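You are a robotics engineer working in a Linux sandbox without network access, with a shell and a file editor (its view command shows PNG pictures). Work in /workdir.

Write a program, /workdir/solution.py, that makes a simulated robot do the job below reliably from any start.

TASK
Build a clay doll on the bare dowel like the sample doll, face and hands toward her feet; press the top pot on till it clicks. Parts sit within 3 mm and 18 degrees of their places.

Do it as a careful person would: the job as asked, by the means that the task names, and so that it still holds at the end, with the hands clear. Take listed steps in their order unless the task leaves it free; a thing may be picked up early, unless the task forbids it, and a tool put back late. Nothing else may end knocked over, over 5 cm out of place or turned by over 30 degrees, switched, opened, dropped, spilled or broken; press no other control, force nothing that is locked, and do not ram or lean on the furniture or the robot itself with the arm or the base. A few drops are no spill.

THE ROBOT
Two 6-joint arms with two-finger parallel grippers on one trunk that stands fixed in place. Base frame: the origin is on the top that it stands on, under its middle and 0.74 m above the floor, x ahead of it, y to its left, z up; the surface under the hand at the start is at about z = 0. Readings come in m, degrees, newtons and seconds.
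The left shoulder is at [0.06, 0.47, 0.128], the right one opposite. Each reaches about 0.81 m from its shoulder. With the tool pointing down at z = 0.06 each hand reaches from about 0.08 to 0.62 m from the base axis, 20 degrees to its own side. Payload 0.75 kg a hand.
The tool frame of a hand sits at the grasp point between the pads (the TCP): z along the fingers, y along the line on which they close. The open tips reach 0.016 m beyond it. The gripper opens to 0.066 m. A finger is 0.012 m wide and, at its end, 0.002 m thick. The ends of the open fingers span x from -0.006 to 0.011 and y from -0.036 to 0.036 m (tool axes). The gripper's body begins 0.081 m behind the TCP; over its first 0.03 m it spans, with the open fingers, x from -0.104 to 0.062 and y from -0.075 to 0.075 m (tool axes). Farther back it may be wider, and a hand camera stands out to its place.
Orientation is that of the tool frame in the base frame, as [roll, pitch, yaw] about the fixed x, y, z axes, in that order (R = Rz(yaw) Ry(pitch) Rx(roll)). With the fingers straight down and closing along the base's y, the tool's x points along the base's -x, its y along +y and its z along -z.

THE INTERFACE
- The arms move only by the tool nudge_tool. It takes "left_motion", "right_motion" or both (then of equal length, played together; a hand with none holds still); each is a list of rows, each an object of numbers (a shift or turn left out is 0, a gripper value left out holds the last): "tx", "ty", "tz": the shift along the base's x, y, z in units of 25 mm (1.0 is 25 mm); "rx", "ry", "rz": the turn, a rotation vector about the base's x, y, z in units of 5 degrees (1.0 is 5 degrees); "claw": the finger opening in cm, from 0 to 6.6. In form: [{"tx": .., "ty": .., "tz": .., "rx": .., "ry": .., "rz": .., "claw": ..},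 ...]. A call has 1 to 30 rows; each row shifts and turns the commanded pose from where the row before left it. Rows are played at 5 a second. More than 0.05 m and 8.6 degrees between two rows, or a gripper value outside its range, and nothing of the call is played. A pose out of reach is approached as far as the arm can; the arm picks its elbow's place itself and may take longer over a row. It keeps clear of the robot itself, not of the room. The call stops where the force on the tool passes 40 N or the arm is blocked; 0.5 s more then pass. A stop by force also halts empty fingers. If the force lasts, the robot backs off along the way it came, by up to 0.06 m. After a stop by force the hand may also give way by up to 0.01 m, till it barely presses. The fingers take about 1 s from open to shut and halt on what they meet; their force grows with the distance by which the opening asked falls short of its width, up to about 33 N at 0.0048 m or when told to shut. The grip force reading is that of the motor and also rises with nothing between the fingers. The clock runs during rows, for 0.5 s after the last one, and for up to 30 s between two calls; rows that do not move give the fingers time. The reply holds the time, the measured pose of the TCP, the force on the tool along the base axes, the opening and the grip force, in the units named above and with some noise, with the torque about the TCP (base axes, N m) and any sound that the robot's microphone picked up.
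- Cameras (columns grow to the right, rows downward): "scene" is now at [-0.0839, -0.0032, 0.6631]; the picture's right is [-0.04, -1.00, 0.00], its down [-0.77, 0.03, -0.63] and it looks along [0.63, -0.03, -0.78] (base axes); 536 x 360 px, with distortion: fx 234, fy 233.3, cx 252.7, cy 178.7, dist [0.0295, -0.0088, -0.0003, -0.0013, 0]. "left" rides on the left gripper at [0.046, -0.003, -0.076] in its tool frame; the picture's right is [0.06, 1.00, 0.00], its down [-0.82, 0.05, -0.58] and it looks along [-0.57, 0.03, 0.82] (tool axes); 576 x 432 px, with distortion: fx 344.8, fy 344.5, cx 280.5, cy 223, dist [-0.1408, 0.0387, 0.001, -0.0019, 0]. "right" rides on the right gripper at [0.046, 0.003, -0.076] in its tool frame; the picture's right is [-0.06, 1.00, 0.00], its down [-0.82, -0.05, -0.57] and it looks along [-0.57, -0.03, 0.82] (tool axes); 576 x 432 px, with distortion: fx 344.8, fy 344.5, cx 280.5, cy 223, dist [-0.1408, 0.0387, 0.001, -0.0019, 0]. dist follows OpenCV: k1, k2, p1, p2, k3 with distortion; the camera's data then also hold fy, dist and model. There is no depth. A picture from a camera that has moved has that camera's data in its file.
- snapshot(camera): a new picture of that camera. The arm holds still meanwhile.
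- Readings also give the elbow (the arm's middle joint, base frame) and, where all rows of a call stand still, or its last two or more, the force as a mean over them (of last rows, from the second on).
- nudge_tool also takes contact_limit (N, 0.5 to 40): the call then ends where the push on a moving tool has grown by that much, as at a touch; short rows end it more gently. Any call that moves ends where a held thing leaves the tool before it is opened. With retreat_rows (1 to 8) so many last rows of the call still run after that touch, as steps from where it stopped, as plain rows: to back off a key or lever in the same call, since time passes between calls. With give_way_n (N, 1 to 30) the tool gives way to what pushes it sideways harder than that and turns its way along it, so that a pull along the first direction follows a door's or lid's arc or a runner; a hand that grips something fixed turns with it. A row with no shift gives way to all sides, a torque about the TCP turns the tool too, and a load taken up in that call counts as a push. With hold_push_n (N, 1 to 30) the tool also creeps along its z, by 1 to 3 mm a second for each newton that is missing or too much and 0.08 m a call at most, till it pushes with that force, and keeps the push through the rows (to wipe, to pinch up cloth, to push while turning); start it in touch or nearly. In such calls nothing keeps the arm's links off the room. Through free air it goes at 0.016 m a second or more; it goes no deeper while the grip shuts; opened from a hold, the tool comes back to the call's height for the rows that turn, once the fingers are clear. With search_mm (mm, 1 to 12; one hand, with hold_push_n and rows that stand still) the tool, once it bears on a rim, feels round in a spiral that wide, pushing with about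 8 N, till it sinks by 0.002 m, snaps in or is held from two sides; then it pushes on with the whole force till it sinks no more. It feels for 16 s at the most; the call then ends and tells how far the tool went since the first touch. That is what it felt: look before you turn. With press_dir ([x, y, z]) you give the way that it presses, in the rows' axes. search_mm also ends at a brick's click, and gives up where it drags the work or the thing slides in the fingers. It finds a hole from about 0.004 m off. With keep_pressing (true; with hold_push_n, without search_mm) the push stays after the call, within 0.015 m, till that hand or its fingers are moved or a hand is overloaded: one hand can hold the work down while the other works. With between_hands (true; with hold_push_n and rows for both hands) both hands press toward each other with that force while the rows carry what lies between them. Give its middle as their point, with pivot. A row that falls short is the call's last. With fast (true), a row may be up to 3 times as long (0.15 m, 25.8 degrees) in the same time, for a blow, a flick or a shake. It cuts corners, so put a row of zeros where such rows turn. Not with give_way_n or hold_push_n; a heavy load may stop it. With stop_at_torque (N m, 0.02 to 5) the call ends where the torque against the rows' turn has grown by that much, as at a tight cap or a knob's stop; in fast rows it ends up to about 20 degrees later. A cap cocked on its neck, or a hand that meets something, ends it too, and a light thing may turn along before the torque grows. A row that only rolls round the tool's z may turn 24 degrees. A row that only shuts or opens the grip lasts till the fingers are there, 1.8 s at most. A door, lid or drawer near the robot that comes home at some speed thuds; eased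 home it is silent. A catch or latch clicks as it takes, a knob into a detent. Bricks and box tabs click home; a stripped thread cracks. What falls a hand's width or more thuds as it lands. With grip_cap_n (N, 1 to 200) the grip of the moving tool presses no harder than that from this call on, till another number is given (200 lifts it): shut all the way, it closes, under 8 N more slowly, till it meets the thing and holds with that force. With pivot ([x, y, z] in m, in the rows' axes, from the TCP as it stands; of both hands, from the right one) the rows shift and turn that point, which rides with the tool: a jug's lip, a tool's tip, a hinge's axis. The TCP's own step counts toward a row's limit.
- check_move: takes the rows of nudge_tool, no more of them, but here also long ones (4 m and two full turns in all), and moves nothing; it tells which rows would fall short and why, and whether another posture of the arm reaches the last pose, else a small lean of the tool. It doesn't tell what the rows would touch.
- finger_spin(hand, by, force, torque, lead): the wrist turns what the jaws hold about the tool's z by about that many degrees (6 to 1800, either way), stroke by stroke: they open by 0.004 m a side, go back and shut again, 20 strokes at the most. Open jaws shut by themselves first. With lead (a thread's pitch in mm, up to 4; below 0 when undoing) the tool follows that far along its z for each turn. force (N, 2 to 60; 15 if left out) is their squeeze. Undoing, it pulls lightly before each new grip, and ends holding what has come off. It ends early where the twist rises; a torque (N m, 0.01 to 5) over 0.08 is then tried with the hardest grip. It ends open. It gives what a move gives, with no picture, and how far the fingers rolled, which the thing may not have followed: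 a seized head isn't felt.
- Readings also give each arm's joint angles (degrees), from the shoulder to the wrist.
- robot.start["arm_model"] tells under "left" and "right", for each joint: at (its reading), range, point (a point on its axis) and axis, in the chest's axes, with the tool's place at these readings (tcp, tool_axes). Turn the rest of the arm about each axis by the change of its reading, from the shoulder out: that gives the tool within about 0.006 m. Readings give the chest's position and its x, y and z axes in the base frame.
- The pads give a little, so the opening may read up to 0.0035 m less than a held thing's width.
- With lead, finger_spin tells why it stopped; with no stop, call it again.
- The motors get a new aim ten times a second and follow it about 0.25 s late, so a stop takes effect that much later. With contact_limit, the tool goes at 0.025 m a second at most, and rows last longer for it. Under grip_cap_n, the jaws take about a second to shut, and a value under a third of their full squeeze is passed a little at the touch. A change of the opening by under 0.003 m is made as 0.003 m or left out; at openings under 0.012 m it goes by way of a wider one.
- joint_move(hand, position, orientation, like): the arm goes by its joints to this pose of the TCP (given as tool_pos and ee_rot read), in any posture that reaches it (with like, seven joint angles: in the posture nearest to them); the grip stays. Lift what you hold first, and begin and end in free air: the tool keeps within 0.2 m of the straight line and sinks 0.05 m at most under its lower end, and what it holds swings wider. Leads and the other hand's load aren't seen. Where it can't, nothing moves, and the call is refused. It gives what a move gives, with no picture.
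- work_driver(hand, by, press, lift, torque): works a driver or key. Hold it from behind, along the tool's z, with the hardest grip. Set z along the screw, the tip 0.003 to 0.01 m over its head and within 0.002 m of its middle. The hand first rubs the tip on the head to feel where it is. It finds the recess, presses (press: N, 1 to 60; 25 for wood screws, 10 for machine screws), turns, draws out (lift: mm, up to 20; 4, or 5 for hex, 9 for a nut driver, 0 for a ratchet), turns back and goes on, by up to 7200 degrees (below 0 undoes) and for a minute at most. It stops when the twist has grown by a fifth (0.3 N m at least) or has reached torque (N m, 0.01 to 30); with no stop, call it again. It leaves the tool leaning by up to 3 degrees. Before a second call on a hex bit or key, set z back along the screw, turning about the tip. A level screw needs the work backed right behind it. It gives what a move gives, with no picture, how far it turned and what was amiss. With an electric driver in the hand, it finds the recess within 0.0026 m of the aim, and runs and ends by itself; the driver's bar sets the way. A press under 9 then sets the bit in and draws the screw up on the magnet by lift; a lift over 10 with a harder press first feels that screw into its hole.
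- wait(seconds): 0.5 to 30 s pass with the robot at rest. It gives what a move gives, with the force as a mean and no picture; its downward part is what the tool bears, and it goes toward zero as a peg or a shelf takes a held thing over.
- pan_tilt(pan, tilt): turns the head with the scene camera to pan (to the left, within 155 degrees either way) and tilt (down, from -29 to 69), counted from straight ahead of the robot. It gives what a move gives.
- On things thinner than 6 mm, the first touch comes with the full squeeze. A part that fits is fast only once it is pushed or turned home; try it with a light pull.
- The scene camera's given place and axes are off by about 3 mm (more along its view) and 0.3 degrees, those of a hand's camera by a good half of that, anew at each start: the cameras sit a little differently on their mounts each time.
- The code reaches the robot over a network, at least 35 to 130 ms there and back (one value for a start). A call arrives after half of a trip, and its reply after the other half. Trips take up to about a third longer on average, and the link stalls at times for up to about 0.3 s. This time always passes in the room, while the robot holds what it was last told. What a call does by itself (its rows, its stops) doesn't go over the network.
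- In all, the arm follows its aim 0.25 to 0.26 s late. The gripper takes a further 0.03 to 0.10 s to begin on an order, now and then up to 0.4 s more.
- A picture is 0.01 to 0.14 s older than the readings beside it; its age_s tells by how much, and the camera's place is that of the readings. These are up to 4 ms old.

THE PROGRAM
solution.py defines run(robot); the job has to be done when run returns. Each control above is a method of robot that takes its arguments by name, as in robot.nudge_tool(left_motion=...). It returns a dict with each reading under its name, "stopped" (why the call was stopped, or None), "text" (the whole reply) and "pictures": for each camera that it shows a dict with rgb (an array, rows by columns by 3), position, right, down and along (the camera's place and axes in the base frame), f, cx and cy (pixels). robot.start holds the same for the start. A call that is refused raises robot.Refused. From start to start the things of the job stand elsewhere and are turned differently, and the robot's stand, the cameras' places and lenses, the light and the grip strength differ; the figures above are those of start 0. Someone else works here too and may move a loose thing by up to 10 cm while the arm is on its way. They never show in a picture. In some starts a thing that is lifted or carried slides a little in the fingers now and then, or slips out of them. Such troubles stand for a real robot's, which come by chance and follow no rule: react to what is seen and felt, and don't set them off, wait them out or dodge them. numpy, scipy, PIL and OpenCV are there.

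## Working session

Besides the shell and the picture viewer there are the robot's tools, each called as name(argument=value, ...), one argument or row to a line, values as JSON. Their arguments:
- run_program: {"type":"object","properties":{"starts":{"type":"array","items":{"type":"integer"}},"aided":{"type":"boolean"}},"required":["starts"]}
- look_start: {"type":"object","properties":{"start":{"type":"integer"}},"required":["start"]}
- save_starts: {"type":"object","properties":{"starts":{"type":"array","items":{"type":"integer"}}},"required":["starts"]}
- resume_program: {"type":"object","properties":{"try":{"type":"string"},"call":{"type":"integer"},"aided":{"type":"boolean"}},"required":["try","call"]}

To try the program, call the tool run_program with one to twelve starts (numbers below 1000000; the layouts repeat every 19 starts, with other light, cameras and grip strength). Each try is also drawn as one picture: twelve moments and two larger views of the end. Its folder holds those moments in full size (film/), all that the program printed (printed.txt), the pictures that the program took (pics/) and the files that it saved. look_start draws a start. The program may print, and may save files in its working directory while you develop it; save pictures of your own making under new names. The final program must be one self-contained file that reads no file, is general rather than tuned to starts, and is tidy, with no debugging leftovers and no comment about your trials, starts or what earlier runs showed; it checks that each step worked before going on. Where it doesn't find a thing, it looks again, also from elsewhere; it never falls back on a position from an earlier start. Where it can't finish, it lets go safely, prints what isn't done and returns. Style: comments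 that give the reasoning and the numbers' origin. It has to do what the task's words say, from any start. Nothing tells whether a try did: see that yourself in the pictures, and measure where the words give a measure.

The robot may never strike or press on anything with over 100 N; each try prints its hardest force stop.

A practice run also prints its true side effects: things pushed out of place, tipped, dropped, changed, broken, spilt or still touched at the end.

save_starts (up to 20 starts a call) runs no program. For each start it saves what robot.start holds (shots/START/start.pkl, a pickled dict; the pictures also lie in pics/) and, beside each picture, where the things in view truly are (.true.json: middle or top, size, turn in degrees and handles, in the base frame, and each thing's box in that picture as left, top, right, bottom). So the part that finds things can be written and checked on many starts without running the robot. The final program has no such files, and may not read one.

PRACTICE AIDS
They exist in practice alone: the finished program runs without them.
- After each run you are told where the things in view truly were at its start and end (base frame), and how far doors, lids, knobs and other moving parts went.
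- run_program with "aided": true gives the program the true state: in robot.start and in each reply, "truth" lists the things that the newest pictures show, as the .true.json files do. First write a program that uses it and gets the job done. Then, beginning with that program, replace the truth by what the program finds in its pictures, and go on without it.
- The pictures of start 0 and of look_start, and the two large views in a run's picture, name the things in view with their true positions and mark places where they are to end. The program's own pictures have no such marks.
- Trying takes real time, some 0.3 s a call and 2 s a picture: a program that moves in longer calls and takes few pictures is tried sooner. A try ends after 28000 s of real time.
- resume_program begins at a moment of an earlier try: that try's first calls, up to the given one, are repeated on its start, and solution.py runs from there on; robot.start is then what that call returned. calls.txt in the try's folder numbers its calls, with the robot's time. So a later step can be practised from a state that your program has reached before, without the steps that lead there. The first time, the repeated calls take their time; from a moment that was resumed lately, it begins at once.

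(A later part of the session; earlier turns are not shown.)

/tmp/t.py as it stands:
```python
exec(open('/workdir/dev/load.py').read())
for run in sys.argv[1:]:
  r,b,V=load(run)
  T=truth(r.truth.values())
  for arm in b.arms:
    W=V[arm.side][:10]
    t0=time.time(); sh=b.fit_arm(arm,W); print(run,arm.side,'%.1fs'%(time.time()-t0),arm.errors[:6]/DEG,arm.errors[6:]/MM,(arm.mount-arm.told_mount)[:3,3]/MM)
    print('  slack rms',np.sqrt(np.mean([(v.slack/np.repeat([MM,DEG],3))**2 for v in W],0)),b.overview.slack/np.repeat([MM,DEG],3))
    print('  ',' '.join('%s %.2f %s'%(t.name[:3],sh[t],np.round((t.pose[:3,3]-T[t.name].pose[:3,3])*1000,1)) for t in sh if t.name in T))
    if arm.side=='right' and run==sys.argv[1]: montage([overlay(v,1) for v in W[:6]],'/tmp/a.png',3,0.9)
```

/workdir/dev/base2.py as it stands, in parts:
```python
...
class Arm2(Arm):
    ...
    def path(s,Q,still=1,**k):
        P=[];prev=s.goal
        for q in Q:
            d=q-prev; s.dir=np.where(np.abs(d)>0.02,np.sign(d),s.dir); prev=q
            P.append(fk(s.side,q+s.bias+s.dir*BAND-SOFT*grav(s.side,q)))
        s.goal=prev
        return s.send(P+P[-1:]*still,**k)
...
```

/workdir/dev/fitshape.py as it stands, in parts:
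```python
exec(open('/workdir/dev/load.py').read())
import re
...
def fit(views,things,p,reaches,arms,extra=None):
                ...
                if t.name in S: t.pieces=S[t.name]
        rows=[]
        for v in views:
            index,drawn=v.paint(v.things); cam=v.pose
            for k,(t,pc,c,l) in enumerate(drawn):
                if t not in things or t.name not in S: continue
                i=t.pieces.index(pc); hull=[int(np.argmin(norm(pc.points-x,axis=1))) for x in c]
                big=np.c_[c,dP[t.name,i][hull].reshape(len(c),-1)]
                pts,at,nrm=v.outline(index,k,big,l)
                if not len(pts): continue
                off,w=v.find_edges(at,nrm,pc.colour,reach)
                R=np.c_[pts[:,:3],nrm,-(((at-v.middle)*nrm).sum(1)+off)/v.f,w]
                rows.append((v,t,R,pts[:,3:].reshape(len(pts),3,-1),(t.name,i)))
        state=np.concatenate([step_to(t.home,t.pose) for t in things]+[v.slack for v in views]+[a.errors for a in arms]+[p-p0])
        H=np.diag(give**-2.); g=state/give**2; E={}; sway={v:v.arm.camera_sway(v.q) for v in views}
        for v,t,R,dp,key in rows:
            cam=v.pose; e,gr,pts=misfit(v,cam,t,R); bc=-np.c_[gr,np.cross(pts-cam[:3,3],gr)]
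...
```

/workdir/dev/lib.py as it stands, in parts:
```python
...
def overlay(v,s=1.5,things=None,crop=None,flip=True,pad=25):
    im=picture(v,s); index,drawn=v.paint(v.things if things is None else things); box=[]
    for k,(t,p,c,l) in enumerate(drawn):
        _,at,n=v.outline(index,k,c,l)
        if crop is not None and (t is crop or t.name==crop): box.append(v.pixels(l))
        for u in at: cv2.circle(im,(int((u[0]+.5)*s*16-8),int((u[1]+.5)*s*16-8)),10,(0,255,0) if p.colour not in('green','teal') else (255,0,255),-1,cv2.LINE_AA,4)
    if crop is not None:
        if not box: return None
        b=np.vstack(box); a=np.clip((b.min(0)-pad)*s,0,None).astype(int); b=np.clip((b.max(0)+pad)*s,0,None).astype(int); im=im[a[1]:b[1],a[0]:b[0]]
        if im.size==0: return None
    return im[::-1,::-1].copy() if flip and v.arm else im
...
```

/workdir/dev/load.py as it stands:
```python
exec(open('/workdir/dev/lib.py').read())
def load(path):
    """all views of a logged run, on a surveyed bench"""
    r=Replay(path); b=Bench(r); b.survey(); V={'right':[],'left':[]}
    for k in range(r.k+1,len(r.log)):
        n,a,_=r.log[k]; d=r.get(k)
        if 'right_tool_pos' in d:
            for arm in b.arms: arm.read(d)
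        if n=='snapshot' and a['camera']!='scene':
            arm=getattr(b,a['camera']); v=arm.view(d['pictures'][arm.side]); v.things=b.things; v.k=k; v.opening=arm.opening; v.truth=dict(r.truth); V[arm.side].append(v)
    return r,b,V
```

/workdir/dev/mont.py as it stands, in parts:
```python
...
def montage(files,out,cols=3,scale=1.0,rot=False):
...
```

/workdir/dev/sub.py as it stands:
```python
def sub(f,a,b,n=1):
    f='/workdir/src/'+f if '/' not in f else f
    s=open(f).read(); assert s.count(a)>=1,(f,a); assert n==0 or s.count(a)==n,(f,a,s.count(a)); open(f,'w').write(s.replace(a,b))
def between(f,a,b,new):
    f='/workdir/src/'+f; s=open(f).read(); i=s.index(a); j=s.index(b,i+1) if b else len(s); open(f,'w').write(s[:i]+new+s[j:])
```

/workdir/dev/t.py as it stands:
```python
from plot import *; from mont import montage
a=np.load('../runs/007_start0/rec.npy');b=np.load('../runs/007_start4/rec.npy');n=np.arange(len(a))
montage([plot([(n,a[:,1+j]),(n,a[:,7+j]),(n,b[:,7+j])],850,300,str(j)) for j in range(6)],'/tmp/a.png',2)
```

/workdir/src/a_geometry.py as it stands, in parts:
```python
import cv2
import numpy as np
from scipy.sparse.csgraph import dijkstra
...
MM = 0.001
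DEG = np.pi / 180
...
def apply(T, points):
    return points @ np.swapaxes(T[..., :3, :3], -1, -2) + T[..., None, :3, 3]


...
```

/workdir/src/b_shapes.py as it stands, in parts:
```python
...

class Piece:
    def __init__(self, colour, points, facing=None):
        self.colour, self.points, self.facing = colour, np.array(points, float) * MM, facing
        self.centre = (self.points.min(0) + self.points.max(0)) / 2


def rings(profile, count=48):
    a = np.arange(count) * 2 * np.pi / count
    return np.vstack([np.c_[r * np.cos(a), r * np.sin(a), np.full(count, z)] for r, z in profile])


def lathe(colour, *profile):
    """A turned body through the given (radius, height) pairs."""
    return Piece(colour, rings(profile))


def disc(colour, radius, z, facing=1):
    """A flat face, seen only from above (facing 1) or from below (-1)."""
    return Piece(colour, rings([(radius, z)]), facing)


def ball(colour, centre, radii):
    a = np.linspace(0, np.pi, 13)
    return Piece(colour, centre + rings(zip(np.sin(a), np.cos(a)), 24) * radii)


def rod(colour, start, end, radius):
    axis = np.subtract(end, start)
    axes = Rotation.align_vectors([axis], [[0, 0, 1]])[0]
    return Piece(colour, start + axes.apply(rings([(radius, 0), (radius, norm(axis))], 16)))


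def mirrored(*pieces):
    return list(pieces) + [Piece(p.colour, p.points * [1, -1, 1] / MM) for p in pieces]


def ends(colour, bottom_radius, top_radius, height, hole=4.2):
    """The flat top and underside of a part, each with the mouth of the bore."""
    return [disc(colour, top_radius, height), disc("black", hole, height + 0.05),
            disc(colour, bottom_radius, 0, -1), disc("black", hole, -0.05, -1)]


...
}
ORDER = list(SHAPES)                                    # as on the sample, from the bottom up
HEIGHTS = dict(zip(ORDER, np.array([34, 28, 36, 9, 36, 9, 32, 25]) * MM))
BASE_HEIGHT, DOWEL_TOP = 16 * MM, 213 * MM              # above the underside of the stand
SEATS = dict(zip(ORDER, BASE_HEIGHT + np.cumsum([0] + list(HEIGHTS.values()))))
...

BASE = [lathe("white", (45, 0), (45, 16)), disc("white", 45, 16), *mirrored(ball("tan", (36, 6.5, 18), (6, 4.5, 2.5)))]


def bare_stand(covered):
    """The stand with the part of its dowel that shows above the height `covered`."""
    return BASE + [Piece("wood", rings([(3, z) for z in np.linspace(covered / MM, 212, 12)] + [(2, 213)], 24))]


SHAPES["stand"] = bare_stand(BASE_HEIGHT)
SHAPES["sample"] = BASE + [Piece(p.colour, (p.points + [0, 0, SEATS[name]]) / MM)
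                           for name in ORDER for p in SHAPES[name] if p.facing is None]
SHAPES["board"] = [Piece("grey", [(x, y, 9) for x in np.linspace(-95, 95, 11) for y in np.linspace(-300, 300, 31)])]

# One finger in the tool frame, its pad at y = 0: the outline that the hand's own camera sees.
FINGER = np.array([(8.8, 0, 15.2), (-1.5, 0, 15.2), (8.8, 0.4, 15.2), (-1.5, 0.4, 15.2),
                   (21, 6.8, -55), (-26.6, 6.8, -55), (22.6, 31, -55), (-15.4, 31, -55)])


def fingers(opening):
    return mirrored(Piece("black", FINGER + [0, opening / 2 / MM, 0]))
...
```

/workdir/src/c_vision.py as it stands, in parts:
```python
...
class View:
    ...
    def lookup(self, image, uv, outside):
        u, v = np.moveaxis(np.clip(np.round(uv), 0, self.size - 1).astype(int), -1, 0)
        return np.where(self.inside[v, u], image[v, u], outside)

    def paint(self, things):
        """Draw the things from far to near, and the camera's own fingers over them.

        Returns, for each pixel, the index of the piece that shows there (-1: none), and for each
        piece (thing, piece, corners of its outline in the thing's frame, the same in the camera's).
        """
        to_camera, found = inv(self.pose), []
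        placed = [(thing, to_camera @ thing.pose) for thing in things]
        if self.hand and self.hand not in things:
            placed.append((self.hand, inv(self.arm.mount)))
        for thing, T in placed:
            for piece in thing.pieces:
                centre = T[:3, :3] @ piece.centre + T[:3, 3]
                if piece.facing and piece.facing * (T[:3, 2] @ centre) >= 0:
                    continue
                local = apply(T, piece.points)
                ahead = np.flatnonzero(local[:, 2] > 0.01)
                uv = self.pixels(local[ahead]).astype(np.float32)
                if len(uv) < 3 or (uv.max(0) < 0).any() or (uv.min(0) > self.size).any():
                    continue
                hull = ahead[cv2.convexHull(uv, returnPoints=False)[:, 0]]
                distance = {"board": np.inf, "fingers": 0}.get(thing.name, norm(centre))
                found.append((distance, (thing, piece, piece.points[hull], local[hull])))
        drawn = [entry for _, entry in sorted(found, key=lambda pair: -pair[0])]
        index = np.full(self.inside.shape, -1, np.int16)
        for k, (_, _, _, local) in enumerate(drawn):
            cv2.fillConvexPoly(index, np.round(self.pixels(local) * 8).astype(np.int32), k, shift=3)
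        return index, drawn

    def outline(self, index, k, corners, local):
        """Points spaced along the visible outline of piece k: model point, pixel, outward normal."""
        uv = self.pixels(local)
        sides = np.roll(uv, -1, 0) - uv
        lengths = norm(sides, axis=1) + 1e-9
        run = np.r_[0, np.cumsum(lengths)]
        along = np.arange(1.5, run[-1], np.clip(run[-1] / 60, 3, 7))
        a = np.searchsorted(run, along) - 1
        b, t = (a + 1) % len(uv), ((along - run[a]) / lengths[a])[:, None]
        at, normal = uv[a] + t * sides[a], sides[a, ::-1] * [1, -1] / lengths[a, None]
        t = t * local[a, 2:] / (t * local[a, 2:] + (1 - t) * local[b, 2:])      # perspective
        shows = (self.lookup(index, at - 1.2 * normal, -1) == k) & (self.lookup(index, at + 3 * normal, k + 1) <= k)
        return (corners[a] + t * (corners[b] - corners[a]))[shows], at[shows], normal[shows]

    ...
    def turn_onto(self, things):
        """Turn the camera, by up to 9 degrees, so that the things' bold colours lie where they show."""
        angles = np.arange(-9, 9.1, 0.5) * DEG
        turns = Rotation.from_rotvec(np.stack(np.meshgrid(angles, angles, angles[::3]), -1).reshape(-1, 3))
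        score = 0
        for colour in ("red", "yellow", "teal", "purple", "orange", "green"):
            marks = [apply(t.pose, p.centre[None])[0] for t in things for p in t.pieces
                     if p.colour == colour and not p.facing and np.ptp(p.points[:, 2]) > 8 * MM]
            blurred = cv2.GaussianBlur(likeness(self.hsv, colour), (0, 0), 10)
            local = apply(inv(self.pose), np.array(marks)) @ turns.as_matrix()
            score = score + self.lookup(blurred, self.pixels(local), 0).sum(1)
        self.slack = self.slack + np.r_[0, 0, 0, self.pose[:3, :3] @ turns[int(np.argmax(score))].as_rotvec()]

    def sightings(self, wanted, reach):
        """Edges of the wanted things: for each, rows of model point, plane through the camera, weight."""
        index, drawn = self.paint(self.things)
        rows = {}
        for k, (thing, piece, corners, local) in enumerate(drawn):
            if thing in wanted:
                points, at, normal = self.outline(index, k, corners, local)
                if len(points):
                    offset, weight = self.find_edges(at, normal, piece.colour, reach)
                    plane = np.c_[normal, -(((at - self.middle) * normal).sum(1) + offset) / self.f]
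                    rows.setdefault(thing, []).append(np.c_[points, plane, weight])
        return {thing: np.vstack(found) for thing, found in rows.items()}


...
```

View /tmp/a.png

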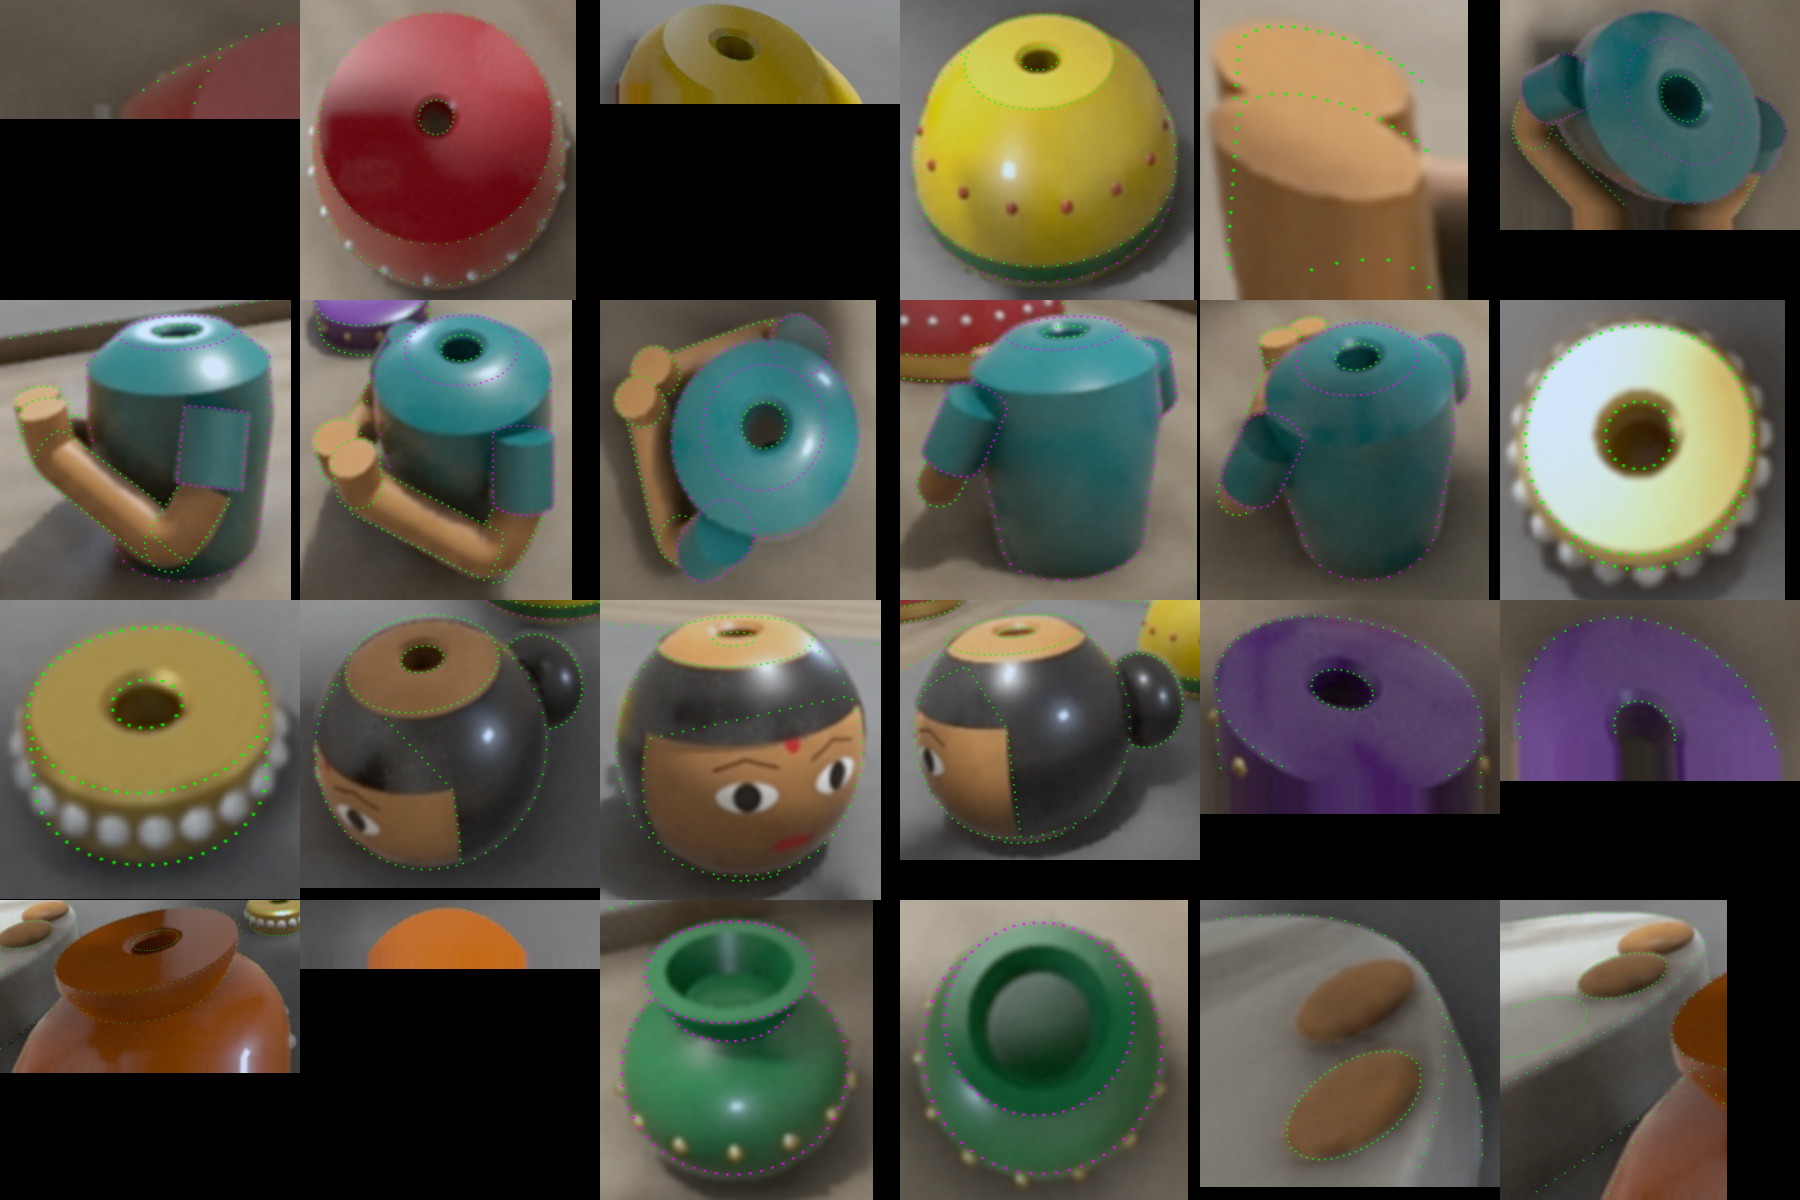

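```bash
cd /workdir && cat > /tmp/e.py <<'E'
import sys; sys.path.insert(0,'/workdir/dev')
from sub import *
between('b_shapes.py','class Piece:','def rings','''class Piece:
    """A convex solid or, with `normals`, a patch of surface that shows from its outer side only."""

    def __init__(self, colour, points, normals=None):
        self.colour, self.points, self.normals = colour, np.array(points, float) * MM, normals
        self.centre = (self.points.min(0) + self.points.max(0)) / 2


''')
sub('b_shapes.py','return Piece(colour, rings([(radius, z)]), facing)','return Piece(colour, rings([(radius, z)]), np.array([0, 0, facing]))')
sub('b_shapes.py','if p.facing is None]','if p.normals is None]')
sub('c_vision.py','''                if piece.facing and piece.facing * (T[:3, 2] @ centre) >= 0:
                    continue
                local = apply(T, piece.points)
                ahead = np.flatnonzero(local[:, 2] > 0.01)
''','''                local = apply(T, piece.points)
                facing = piece.normals is None or (piece.normals @ T[:3, :3].T * local).sum(1) < 0
                ahead = np.flatnonzero((local[:, 2] > 0.01) & facing)
''')
sub('c_vision.py','and not p.facing and','and p.normals is None and')
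sub('c_vision.py','''    def outline(self, index, k, corners, local):
        """Points spaced along the visible outline of piece k: model point, pixel, outward normal."""
''','''    def outline(self, index, drawn, k):
        """Points spaced along the visible outline of piece k: model point, pixel, outward normal."""
        thing, piece, corners, local = drawn[k]
''')
sub('c_vision.py','''        shows = (self.lookup(index, at - 1.2 * normal, -1) == k) & (self.lookup(index, at + 3 * normal, k + 1) <= k)
''','''        beyond = self.lookup(index, at + 3 * normal, k + 1)
        shows = (self.lookup(index, at - 1.2 * normal, -1) == k) & (beyond <= k)
        if piece.normals is None:           # solids of one colour run into each other without an edge
            shows &= ~np.isin(beyond, [j for j, (t, p, _, _) in enumerate(drawn) if t is thing and p.colour == piece.colour])
''')
sub('c_vision.py','''        for k, (thing, piece, corners, local) in enumerate(drawn):
            if thing in wanted:
                points, at, normal = self.outline(index, k, corners, local)''','''        for k, (thing, piece, _, _) in enumerate(drawn):
            if thing in wanted:
                points, at, normal = self.outline(index, drawn, k)''')
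sub('/workdir/dev/lib.py','v.outline(index,k,c,l)','v.outline(index,drawn,k)')
sub('/workdir/dev/fitshape.py','pts,at,nrm=v.outline(index,k,big,l)','pts,at,nrm=v.outline(index,drawn[:k]+[(t,pc,big,l)]+drawn[k+1:],k)')
E
python3 /tmp/e.py; cat > dev/shapes_tpl.py <<'E'
def bulge(radius, middle, half_height, bottom, top):
    """Profile of a spheroid between two heights."""
    return [(radius * np.sqrt(1 - ((z - middle) / half_height) ** 2), z) for z in np.linspace(bottom, top, 11)]


def face(half_angle, profile):
    """The painted face; it is drawn at the same depth as the slice of the head that it lies on."""
    points = np.array([(r * np.cos(a), r * np.sin(a), z) for r, z in profile for a in np.linspace(-1, 1, 29) * half_angle * DEG])
    patch = Piece("tan", points, points - [0, 0, 18])
    patch.centre = lathe("tan", *profile).centre
    return patch


SKULL = {he=19.8}, {hem=18.4}, {heh=20.2}
SHAPES = {
    "skirt": [lathe("red", ({sk1=28.5}, {skh=5}), ({sk2=28.1}, 12), ({sk3=26.7}, 22), ({sk4=23}, 34)),
              lathe("gold", ({sk0=28.5}, 0), ({sk1}, {skh})), *ends("red", {sk0}, {sk4}, 34, {hole=3.6})],
    "frill": [lathe("yellow", ({fr1=24.6}, {frh2=6}), ({fr2=23.9}, 11), ({fr3=21.6}, 18), ({fr4=16.7}, 24), ({fr5=13.3}, 28)),
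              lathe("green", ({fr0=24.6}, {frh1=2.3}), ({fr1}, {frh2})), lathe("yellow", ({fr6=24}, 0), ({fr0}, {frh1})),
              *ends("yellow", {fr6}, {fr5}, 28, {hole})],
    "bodice": [lathe("teal", ({bo0=12}, 0), ({bo1=13.5}, 10), ({bo2=15.1}, 22), ({bo3=15.1}, {boh=31}), ({bo4=9}, 36)),
               *mirrored(rod("teal", ({s0x=0}, {s0y=15.6}, {s0z=28.5}), ({s1x=2.9}, {s1y=19.1}, {s1z=19.2}), {sr=4.7}),
                         rod("tan", ({s1x}, {s1y}, {s1z}), ({ex=9.2}, {ey=19.2}, {ez=12.1}), {ar=3.6}),
                         ball("tan", ({ex}, {ey}, {ez}), {ar}),
                         rod("tan", ({ex}, {ey}, {ez}), ({hx=22.5}, {hy=2.8}, {hz=21.5}), {ar}),
                         rod("tan", ({hx}, {hy}, {hz}), ({hx}, {hy}, {hz2=28.5}), {ar})),
               *ends("teal", {bo0}, {bo4}, 36, {hole})[1:]],
    "necklace": [lathe("gold", ({ne=12}, 0), ({ne}, {ne1=3})), lathe("white", ({ne}, {ne1}), ({neb=13}, 4.5), ({ne}, {ne2=6})),
                 lathe("gold", ({ne}, {ne2}), ({ne}, 9)), *ends("gold", {ne}, {ne}, 9, {hole})],
    "head": [lathe("black", *bulge(*SKULL, {hec=4.9}, {fah=25.8})), face({fa=68}, bulge(*SKULL, {hec}, {fah})),
             lathe("black", *bulge(*SKULL, {fah}, {het=34.5})), lathe("tan", *bulge(*SKULL, {het}, 36)),
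             lathe("tan", *bulge(*SKULL, 0, {hec})),
             ball("black", ({bux=-24.4}, 0, {buz=17.8}), ({bua=7.7}, {bub=9}, {buc=9.2})),
             *ends("tan", 8, 10, 36, {hole})[1::2]],
    "pad": [lathe("purple", ({pa=15}, 0), ({pa}, 9)), *ends("purple", {pa}, {pa}, 9, {hole})],
    "large pot": [lathe("orange", *bulge({lp=21.3}, {lpm=13.3}, {lph=15}, 0, {lpn=26})),
                  lathe("orange", ({lp1=11.3}, {lpn}), ({lp2=13.8}, 32)), *ends("orange", {lp0=10}, {lp2}, 32, {hole})],
    "small pot": [lathe("green", *bulge({sp=14.8}, {spm=10}, {sph=12}, 0, {spn=20.2})),
                  lathe("green", ({sp1=7.7}, {spn}), ({sp2=10.5}, {spt=25.1})), disc("green", {sp2}, {spt}),
                  disc("green", {sp0=8.4}, 0, -1), disc("black", 4, -0.05, -1)],
}
BASE = [lathe("white", ({ba=45}, 0), ({ba}, 16)), disc("white", {ba}, 16),
        *mirrored(ball("tan", ({ftx=36.4}, {fty=7.8}, {ftz=18.4}), ({fta=6.2}, {ftb=5.8}, {ftc=2.9})))]
SHAPES["stand"] = BASE + [Piece("wood", rings([({dr=3}, z) for z in np.linspace(16, {dt=212}, 12)] + [({dr2=2}, {dt} + 1)], 24))]
SHAPES["sample"] = BASE + [Piece(p.colour, (p.points + [0, 0, SEATS[name]]) / MM, p.normals)
                           for name in ORDER for p in SHAPES[name] if np.ptp(p.points[:, 2]) > 0 and (p.normals is None)]
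E
cat >> dev/fitshape.py <<'E'
    K={v.k:v for v in L}
    ims=[overlay(K[k],3,crop='sample',pad=4) for k in (25,29,38,49,57)]+[overlay(v,3,crop='skirt',pad=8) for v in R if v.k in (143,146,149,152)]
    montage([cv2.resize(i,None,fx=900/max(i.shape[0],i.shape[1]*2),fy=900/max(i.shape[0],i.shape[1]*2),interpolation=cv2.INTER_AREA) for i in ims if i is not None][:5],'/tmp/b.png',5)
E
rm -f /tmp/a.png /tmp/b.png; time python3 dev/fitshape.py | cut -c1-1500
```

```text
[(92, np.float64(0.355)), (100, np.float64(0.355)), (108, np.float64(0.355)), (120, np.float64(0.355)), (131, np.float64(0.355)), (143, np.float64(0.307)), (155, np.float64(0.307)), (164, np.float64(0.307)), (175, np.float64(0.307)), (185, np.float64(0.307)), (194, np.float64(0.307)), (204, np.float64(0.307)), (216, np.float64(0.307)), (226, np.float64(0.307)), (235, np.float64(0.307)), (244, np.float64(0.307)), (252, np.float64(0.307))]
he=19.7 hem=18.4 heh=20.4 sk1=28.6 skh=7.6 sk2=28.0 sk3=26.6 sk4=23.0 sk0=27.0 hole=3.4 fr1=24.6 frh2=6.0 fr2=23.9 fr3=21.6 fr4=16.7 fr5=13.3 fr0=24.6 frh1=2.3 fr6=23.1 bo0=11.8 bo1=13.5 bo2=15.0 bo3=15.0 boh=31.0 bo4=9.4 s0x=-0.1 s0y=15.6 s0z=28.5 s1x=2.9 s1y=19.1 s1z=19.1 sr=4.7 ex=9.2 ey=19.2 ez=12.1 ar=3.6 hx=22.5 hy=2.8 hz=21.4 hz2=28.4 ne=12.0 ne1=3.4 neb=13.7 ne2=5.6 hec=4.8 fah=25.3 fa=68.0 het=34.2 bux=-24.4 buz=17.7 bua=7.7 bub=9.1 buc=9.2 pa=14.7 lp=21.2 lpm=13.4 lph=14.9 lpn=26.3 lp1=11.5 lp2=13.8 lp0=10.0 sp=14.7 spm=10.0 sph=11.9 spn=20.6 sp1=7.7 sp2=10.5 spt=25.1 sp0=8.4 ba=44.8 ftx=36.4 fty=7.9 ftz=18.4 fta=6.2 ftb=5.8 ftc=2.9 dr=3.0 dt=212.5 dr2=1.9
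bod0:1203/0.35 bod1:256/0.33 bod2:92/0.60 bod3:10/1.65 bod4:235/0.50 bod5:193/0.47 bod6:329/0.37 bod7:241/0.50 bod8:60/1.17 bod9:461/0.37 bod10:227/0.49 bod11:336/0.61 fri0:1372/0.31 fri1:608/0.20 fri2:228/0.45 fri3:1019/0.61 fri4:412/0.65 hea0:508/0.45 hea1:395/0.50 hea2:546/0.40 hea3:1037/0.34 hea4:156/0.31 hea5:641/0.35 hea6:278/0.61 lar0:828/0.62 lar1:22/0.42 lar2:790/0.35 lar3:232/0.74 nec0:249/0.39 nec1:478/0.41 nec2:264/0.36 nec3:674/0.61 nec4:201/0.98 pad0:664/1.01 pad1:1434/0.57 pad2:393/0.38 sam0:104/0.20 sam1:367/0.52 sam2:83/0.33 sam3:29/0.38 sam4:353/0.34 sam5:161/0.71 sam6:628/0.45 sam7:243/0.33 sam8:97/0.47 sam9:603/0.52 sam10:180/0.30 sam11:160/0.52 sam12:34/1.11 sam13:291/0.50 sam14:151/0.55 sam15:196/0.36 sam16:79/0.51 sam17:16/1.38 sam18:199/0.47 sam19:135/0.50 sam20:443/1.06 sam21:587/0.73 sam22:509/0.67 sam23:737/0.55 sam24:490/0.45 sam25:316/0.32 sam26:316/0.39 sam27:546/0.34 sam28:998/0.63 sam29:1296/0.60 sam30:555/0.39 sam31:1087/0.43 sam32:761/0.22 ski0:942/0.35 ski1:450/0.98 ski2:1030/0.32 ski3:183/0.60 sma0:513/0.36 sma1:17/0.46 sma2:438/0.27 sta0:683/0.58 sta1:1346/0.38 sta2:347/0.37 sta3:31/1.47 sta4:1231/0.29
[0.5  0.51 0.54 0.22 0.23 0.16]
[0.47 0.41 0.39 0.13 0.21 0.13]
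real	0m54.662s
user	0m51.620s
sys	0m2.139s
```

View /tmp/b.png

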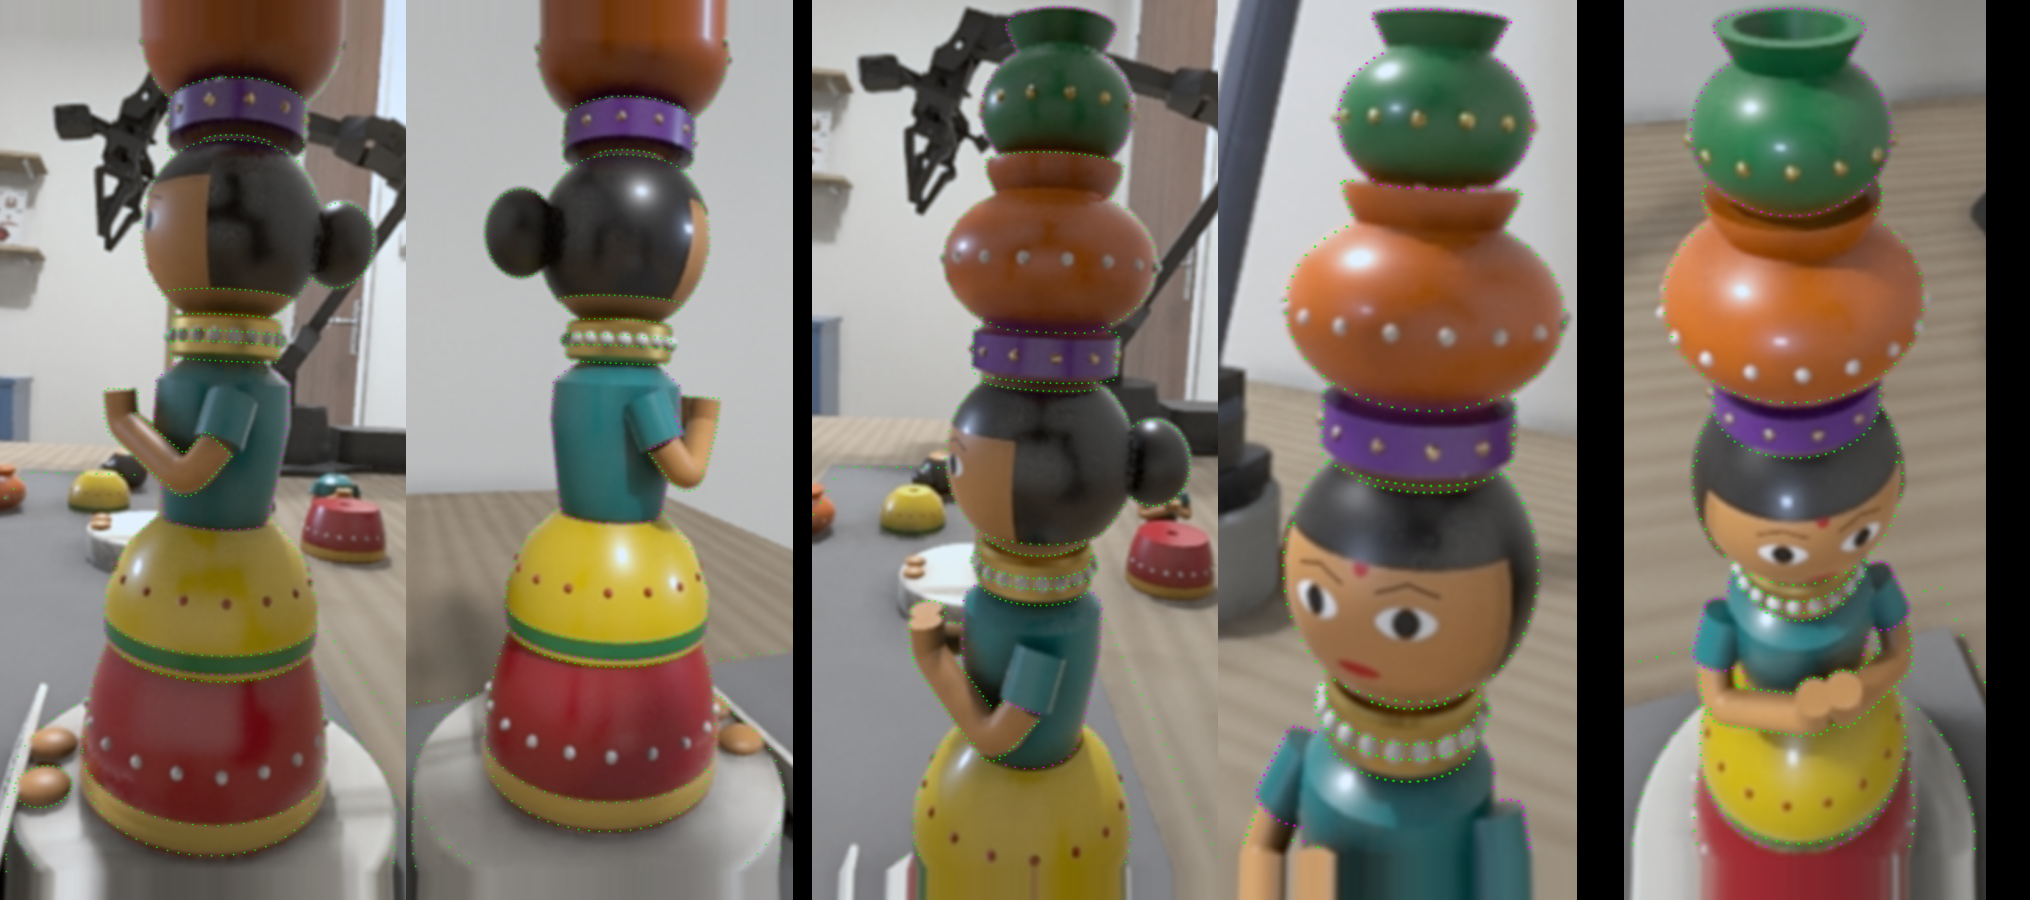

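```bash
cd /workdir && cat > /tmp/e.py <<'E'
import sys; sys.path.insert(0,'/workdir/dev')
from sub import *
between('b_shapes.py','def ends(','ORDER = list','''def ends(colour, bottom_radius, top_radius, height):
    """The flat top and underside of a part, each with the mouth of the bore."""
    return [disc(colour, top_radius, height), disc("black", 3.5, height + 0.05),
            disc(colour, bottom_radius, 0, -1), disc("black", 3.5, -0.05, -1)]


def bulge(radius, middle, half_height, bottom, top):
    """Profile of a spheroid between two heights."""
    return [(radius * np.sqrt(1 - ((z - middle) / half_height) ** 2), z) for z in np.linspace(bottom, top, 9)]


def face(profile):
    """The painted face, 68 degrees to either side, drawn at the depth of the slice that it lies on."""
    points = np.array([(r * np.cos(a), r * np.sin(a), z) for r, z in profile for a in np.linspace(-68, 68, 29) * DEG])
    patch = Piece("tan", points, points - [0, 0, SKULL[1]])
    patch.centre = lathe("tan", *profile).centre
    return patch


SKULL = 19.7, 18.4, 20.4
SHOULDER, SLEEVE, ELBOW, WRIST = (0, 15.6, 28.5), (2.9, 19.1, 19.1), (9.2, 19.2, 12.1), (22.5, 2.8, 21.4)
SHAPES = {
    "skirt": [lathe("red", (28.6, 7.6), (28, 12), (26.6, 22), (23, 34)),
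              lathe("gold", (26.5, 0), (28.5, 2), (28.6, 7.6)), *ends("red", 26.5, 23, 34)],
    "frill": [lathe("yellow", (24.6, 6), (23.9, 11), (21.6, 18), (16.7, 24), (13.3, 28)),
              lathe("green", (24.6, 2.3), (24.6, 6)), lathe("yellow", (23.1, 0), (24.6, 2.3)),
              *ends("yellow", 23.1, 13.3, 28)],
    "bodice": [lathe("teal", (11.8, 0), (13.5, 10), (15, 22), (15, 31), (9.4, 36)),
               *mirrored(rod("teal", SHOULDER, SLEEVE, 4.7), rod("tan", SLEEVE, ELBOW, 3.6), ball("tan", ELBOW, 3.6),
                         rod("tan", ELBOW, WRIST, 3.6), rod("tan", WRIST, (22.5, 2.8, 28.4), 3.6)),
               *ends("teal", 11.8, 9.4, 36)[1:]],
    "necklace": [lathe("gold", (11.4, 0), (12, 0.7), (12, 3.4)), lathe("white", (12, 3.4), (13.6, 4.5), (12, 5.6)),
                 lathe("gold", (12, 5.6), (12, 8.3), (11.4, 9)), *ends("gold", 11.4, 11.4, 9)],
    "head": [lathe("black", *bulge(*SKULL, 4.8, 25.3)), face(bulge(*SKULL, 4.8, 25.3)),
             lathe("black", *bulge(*SKULL, 25.3, 34.2)), lathe("tan", *bulge(*SKULL, 34.2, 36)),
             lathe("tan", *bulge(*SKULL, 0, 4.8)), ball("black", (-24.4, 0, 17.7), (7.7, 9.1, 9.2)),
             *ends("tan", 8.5, 10, 36)[1::2]],
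    "pad": [lathe("purple", (14.2, 0), (14.9, 0.8), (14.9, 8.2), (14.2, 9)), *ends("purple", 14.2, 14.2, 9)],
    "large pot": [lathe("orange", *bulge(21.2, 13.4, 14.9, 0, 26.3)), lathe("orange", (11.5, 26.3), (13.8, 32)),
                  *ends("orange", 9.3, 13.8, 32)],
    "small pot": [lathe("green", *bulge(14.7, 10, 11.9, 0, 20.6)), lathe("green", (7.7, 20.6), (10.5, 25)),
                  disc("green", 10.5, 25), *ends("green", 8, 10.5, 25)[2:]],
}
''')
between('b_shapes.py','BASE = [lathe','SHAPES["board"]','''BASE = [lathe("white", (45, 0), (45, 16)), disc("white", 45, 16),
        *mirrored(ball("tan", (36.4, 7.9, 18.4), (6.2, 5.8, 2.9)))]                                 # the feet


def doll(count):
    """The stand with the first `count` parts on it, and what still shows of its dowel."""
    pieces = list(BASE)
    for name in ORDER[:count]:
        for piece in SHAPES[name]:
            pieces.append(copy(piece))
            pieces[-1].points, pieces[-1].centre = (p + [0, 0, SEATS[name]] for p in (piece.points, piece.centre))
    if count < len(ORDER):
        shaft = [(3, z) for z in np.linspace(SEATS[ORDER[count]] / MM, 212.4, 12)]
        pieces.append(Piece("wood", rings(shaft + [(2, 213.4)], 24)))
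    return [piece for piece in pieces if piece.colour != "black" or piece.normals is None]


SHAPES["stand"], SHAPES["sample"] = doll(0), doll(len(ORDER))
''')
sub('b_shapes.py','BASE_HEIGHT, DOWEL_TOP = 16 * MM, 213 * MM              #','BASE_HEIGHT, DOWEL_TOP = 16 * MM, 213.4 * MM            #')
sub('a_geometry.py','import cv2\n','from copy import copy\n\nimport cv2\n')
E
python3 /tmp/e.py; python3 /tmp/t.py 011_start0 011_start3 011_start9; python3 - <<'E'
import json,glob
for s in (6,0,9,14):
    f=glob.glob(f'/workdir/shots/{s}/pics/*scene*.true.json') or glob.glob(f'/workdir/shots/{s}/*scene*.true.json')
    T=json.load(open(f[0])); T=T if isinstance(T,list) else T.get('things',T)
    for t in T:
        if t.get('tilt',0)>2: print(s,t)
E
```

```text
011_start0 right 2.9s [-1.23  0.03 -0.37  1.93  4.11 -2.5 ] [-1.3   1.14  0.38] [ 4.02 -0.1  -3.03]
  slack rms [0.47 0.26 0.26 0.15 0.08 0.13] [-5.95  1.51  1.81 -0.03  0.32 -0.67]
   boa 0.93 [-4.6 -0.7  0.1] sta 0.88 [-4.6  0.6 -0.3] sam 0.81 [0.2 0.6 0.1] fri 0.80 [-2.6  1.6  0.2] ski 0.58 [ -3.9 -12.   -1.6] lar 0.82 [-6.6  0.8  0.5] pad 0.46 [-0.8  1.6 -3.2] sma 0.39 [ 1.2 -6.7  7.6] nec 0.79 [-6.5 -1.4  0.7]
011_start0 left 2.9s [ 0.18 -0.06  0.22  0.05 -1.03  5.23] [0.95 0.99 0.27] [ 0.98 -0.95 -2.45]
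  slack rms [0.19 0.2  0.14 0.04 0.04 0.03] [ 0.47 -1.87  1.34 -0.22  0.14  0.23]
   boa 0.95 [ 4.1  1.8 -0.1] sta 0.89 [ 4.   1.9 -0.2] sam 0.79 [3.6 2.2 0.2] fri 0.89 [3.4 1.9 0.2] ski 0.53 [  9.2 -14.3   4.5] lar 0.88 [4.3 1.4 0.1] pad 0.72 [ 3.6  2.5 -0.3] sma 0.62 [ 7.5 -5.3  3.8] nec 0.76 [ 4.9  1.1 -0.7]
011_start3 right 2.9s [-1.09 -0.33  0.32  2.82  1.74  4.67] [0.12 1.36 0.09] [ 1.44 -0.34 -0.31]
  slack rms [0.33 0.24 0.1  0.11 0.08 0.1 ] [-5.25  4.17  0.11 -0.02  0.34 -0.72]
   boa 0.96 [-5.2  1.9  0.1] sta 0.88 [-5.3  2.2 -0.3] sam 0.82 [-3.   2.4  0.2] fri 0.81 [-6.7  1.6  0.7] ski 0.81 [-5.9  3.9  0. ] lar 0.75 [-6.1  0.4  0.5] pad 0.70 [-7.2  2.8 -0.3] sma 0.74 [-6.1 -2.8  0.9] nec 0.76 [-5.2  0.8  0.7]
011_start3 left 2.8s [-1.06 -0.19 -0.05  1.08 -5.62  1.81] [2.25 0.14 1.58] [-1.18 -0.15  3.09]
  slack rms [0.34 0.59 0.31 0.17 0.14 0.09] [ 8.2   1.29 -1.38  0.01 -0.04 -0.89]
   boa 0.92 [12.6 -1.7  0.2] sta 0.85 [12.5 -1.3 -0.1] sam 0.79 [15.5 -0.9  0.4] fri 0.87 [10.7 -2.4  0.5] ski 0.87 [12.1  1.  -0.3] lar 0.86 [11.5 -2.6  1. ] pad 0.57 [10.4  1.3  3. ] sma 0.86 [ 8.4 -3.5  0.5] nec 0.80 [12.8 -3.3  0.6]
011_start9 right 2.8s [ 0.06  0.17 -0.15 -1.49  3.18  2.53] [ 0.24  0.08 -0.51] [-1.33  2.13  0.42]
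  slack rms [0.29 0.17 0.1  0.07 0.07 0.1 ] [-5.36  2.75  2.81  0.04  0.12 -0.58]
   boa 0.96 [-5.5 -3.5  0.1] sta 0.86 [-5.7 -2.3 -0.4] sam 0.82 [-3.7 -2.   0.2] fri 0.91 [-10.9  -4.5   1.3] ski 0.85 [-7.4 -1.1  0.6] lar 0.84 [-6.8 -2.6  0.6] pad 0.83 [-5.5 -4.4  0.1] sma 0.66 [-4.9 -6.4  1. ] nec 0.81 [-6.9 -3.4  0.8]
011_start9 left 2.8s [-0.18  0.33  0.12  1.39  0.83 -4.02] [ 0.17 -0.35 -0.33] [-1.43  1.22 -1.47]
  slack rms [0.14 0.22 0.11 0.06 0.07 0.05] [-1.29 -0.04  2.64  0.14  0.12  0.14]
   boa 0.92 [-1.9  0.9 -0.3] sta 0.84 [-2.1  0.7 -0.1] sam 0.74 [-3.3  1.3  0.3] fri 0.82 [-5.3  0.3  0.1] ski 0.92 [-2.8  0.   1.1] lar 0.85 [-1.7  0.5  0.4] pad 0.81 [-2.1  1.2 -0.9] sma 0.71 [-1.8 -7.8  2.1] nec 0.82 [-1.8  0.5 -0.2]
6 {'name': 'doll bodice', 'centre': [0.499, -0.206, 0.02], 'size': [0.052, 0.043, 0.036], 'yaw': -54.0, 'tilt': 82, 'foot_top_z': [-0.016, 0.055], 'box': [266, 141, 278, 156]}
0 {'name': 'doll skirt', 'centre': [0.274, -0.205, 0.025], 'size': [0.058, 0.058, 0.034], 'yaw': -47.0, 'tilt': 18, 'foot_top_z': [-0.004, 0.054], 'box': [302, 208, 321, 227]}
9 {'name': 'doll frill', 'centre': [0.432, -0.132, 0.02], 'size': [0.049, 0.049, 0.028], 'yaw': -171.0, 'tilt': 16, 'foot_top_z': [-0.001, 0.041], 'box': [290, 121, 308, 136]}
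14 {'name': 'large water pot', 'centre': [0.212, -0.13, 0.019], 'size': [0.043, 0.043, 0.032], 'yaw': 124.0, 'tilt': 16, 'foot_top_z': [-0.005, 0.042], 'box': [268, 185, 283, 199]}
```

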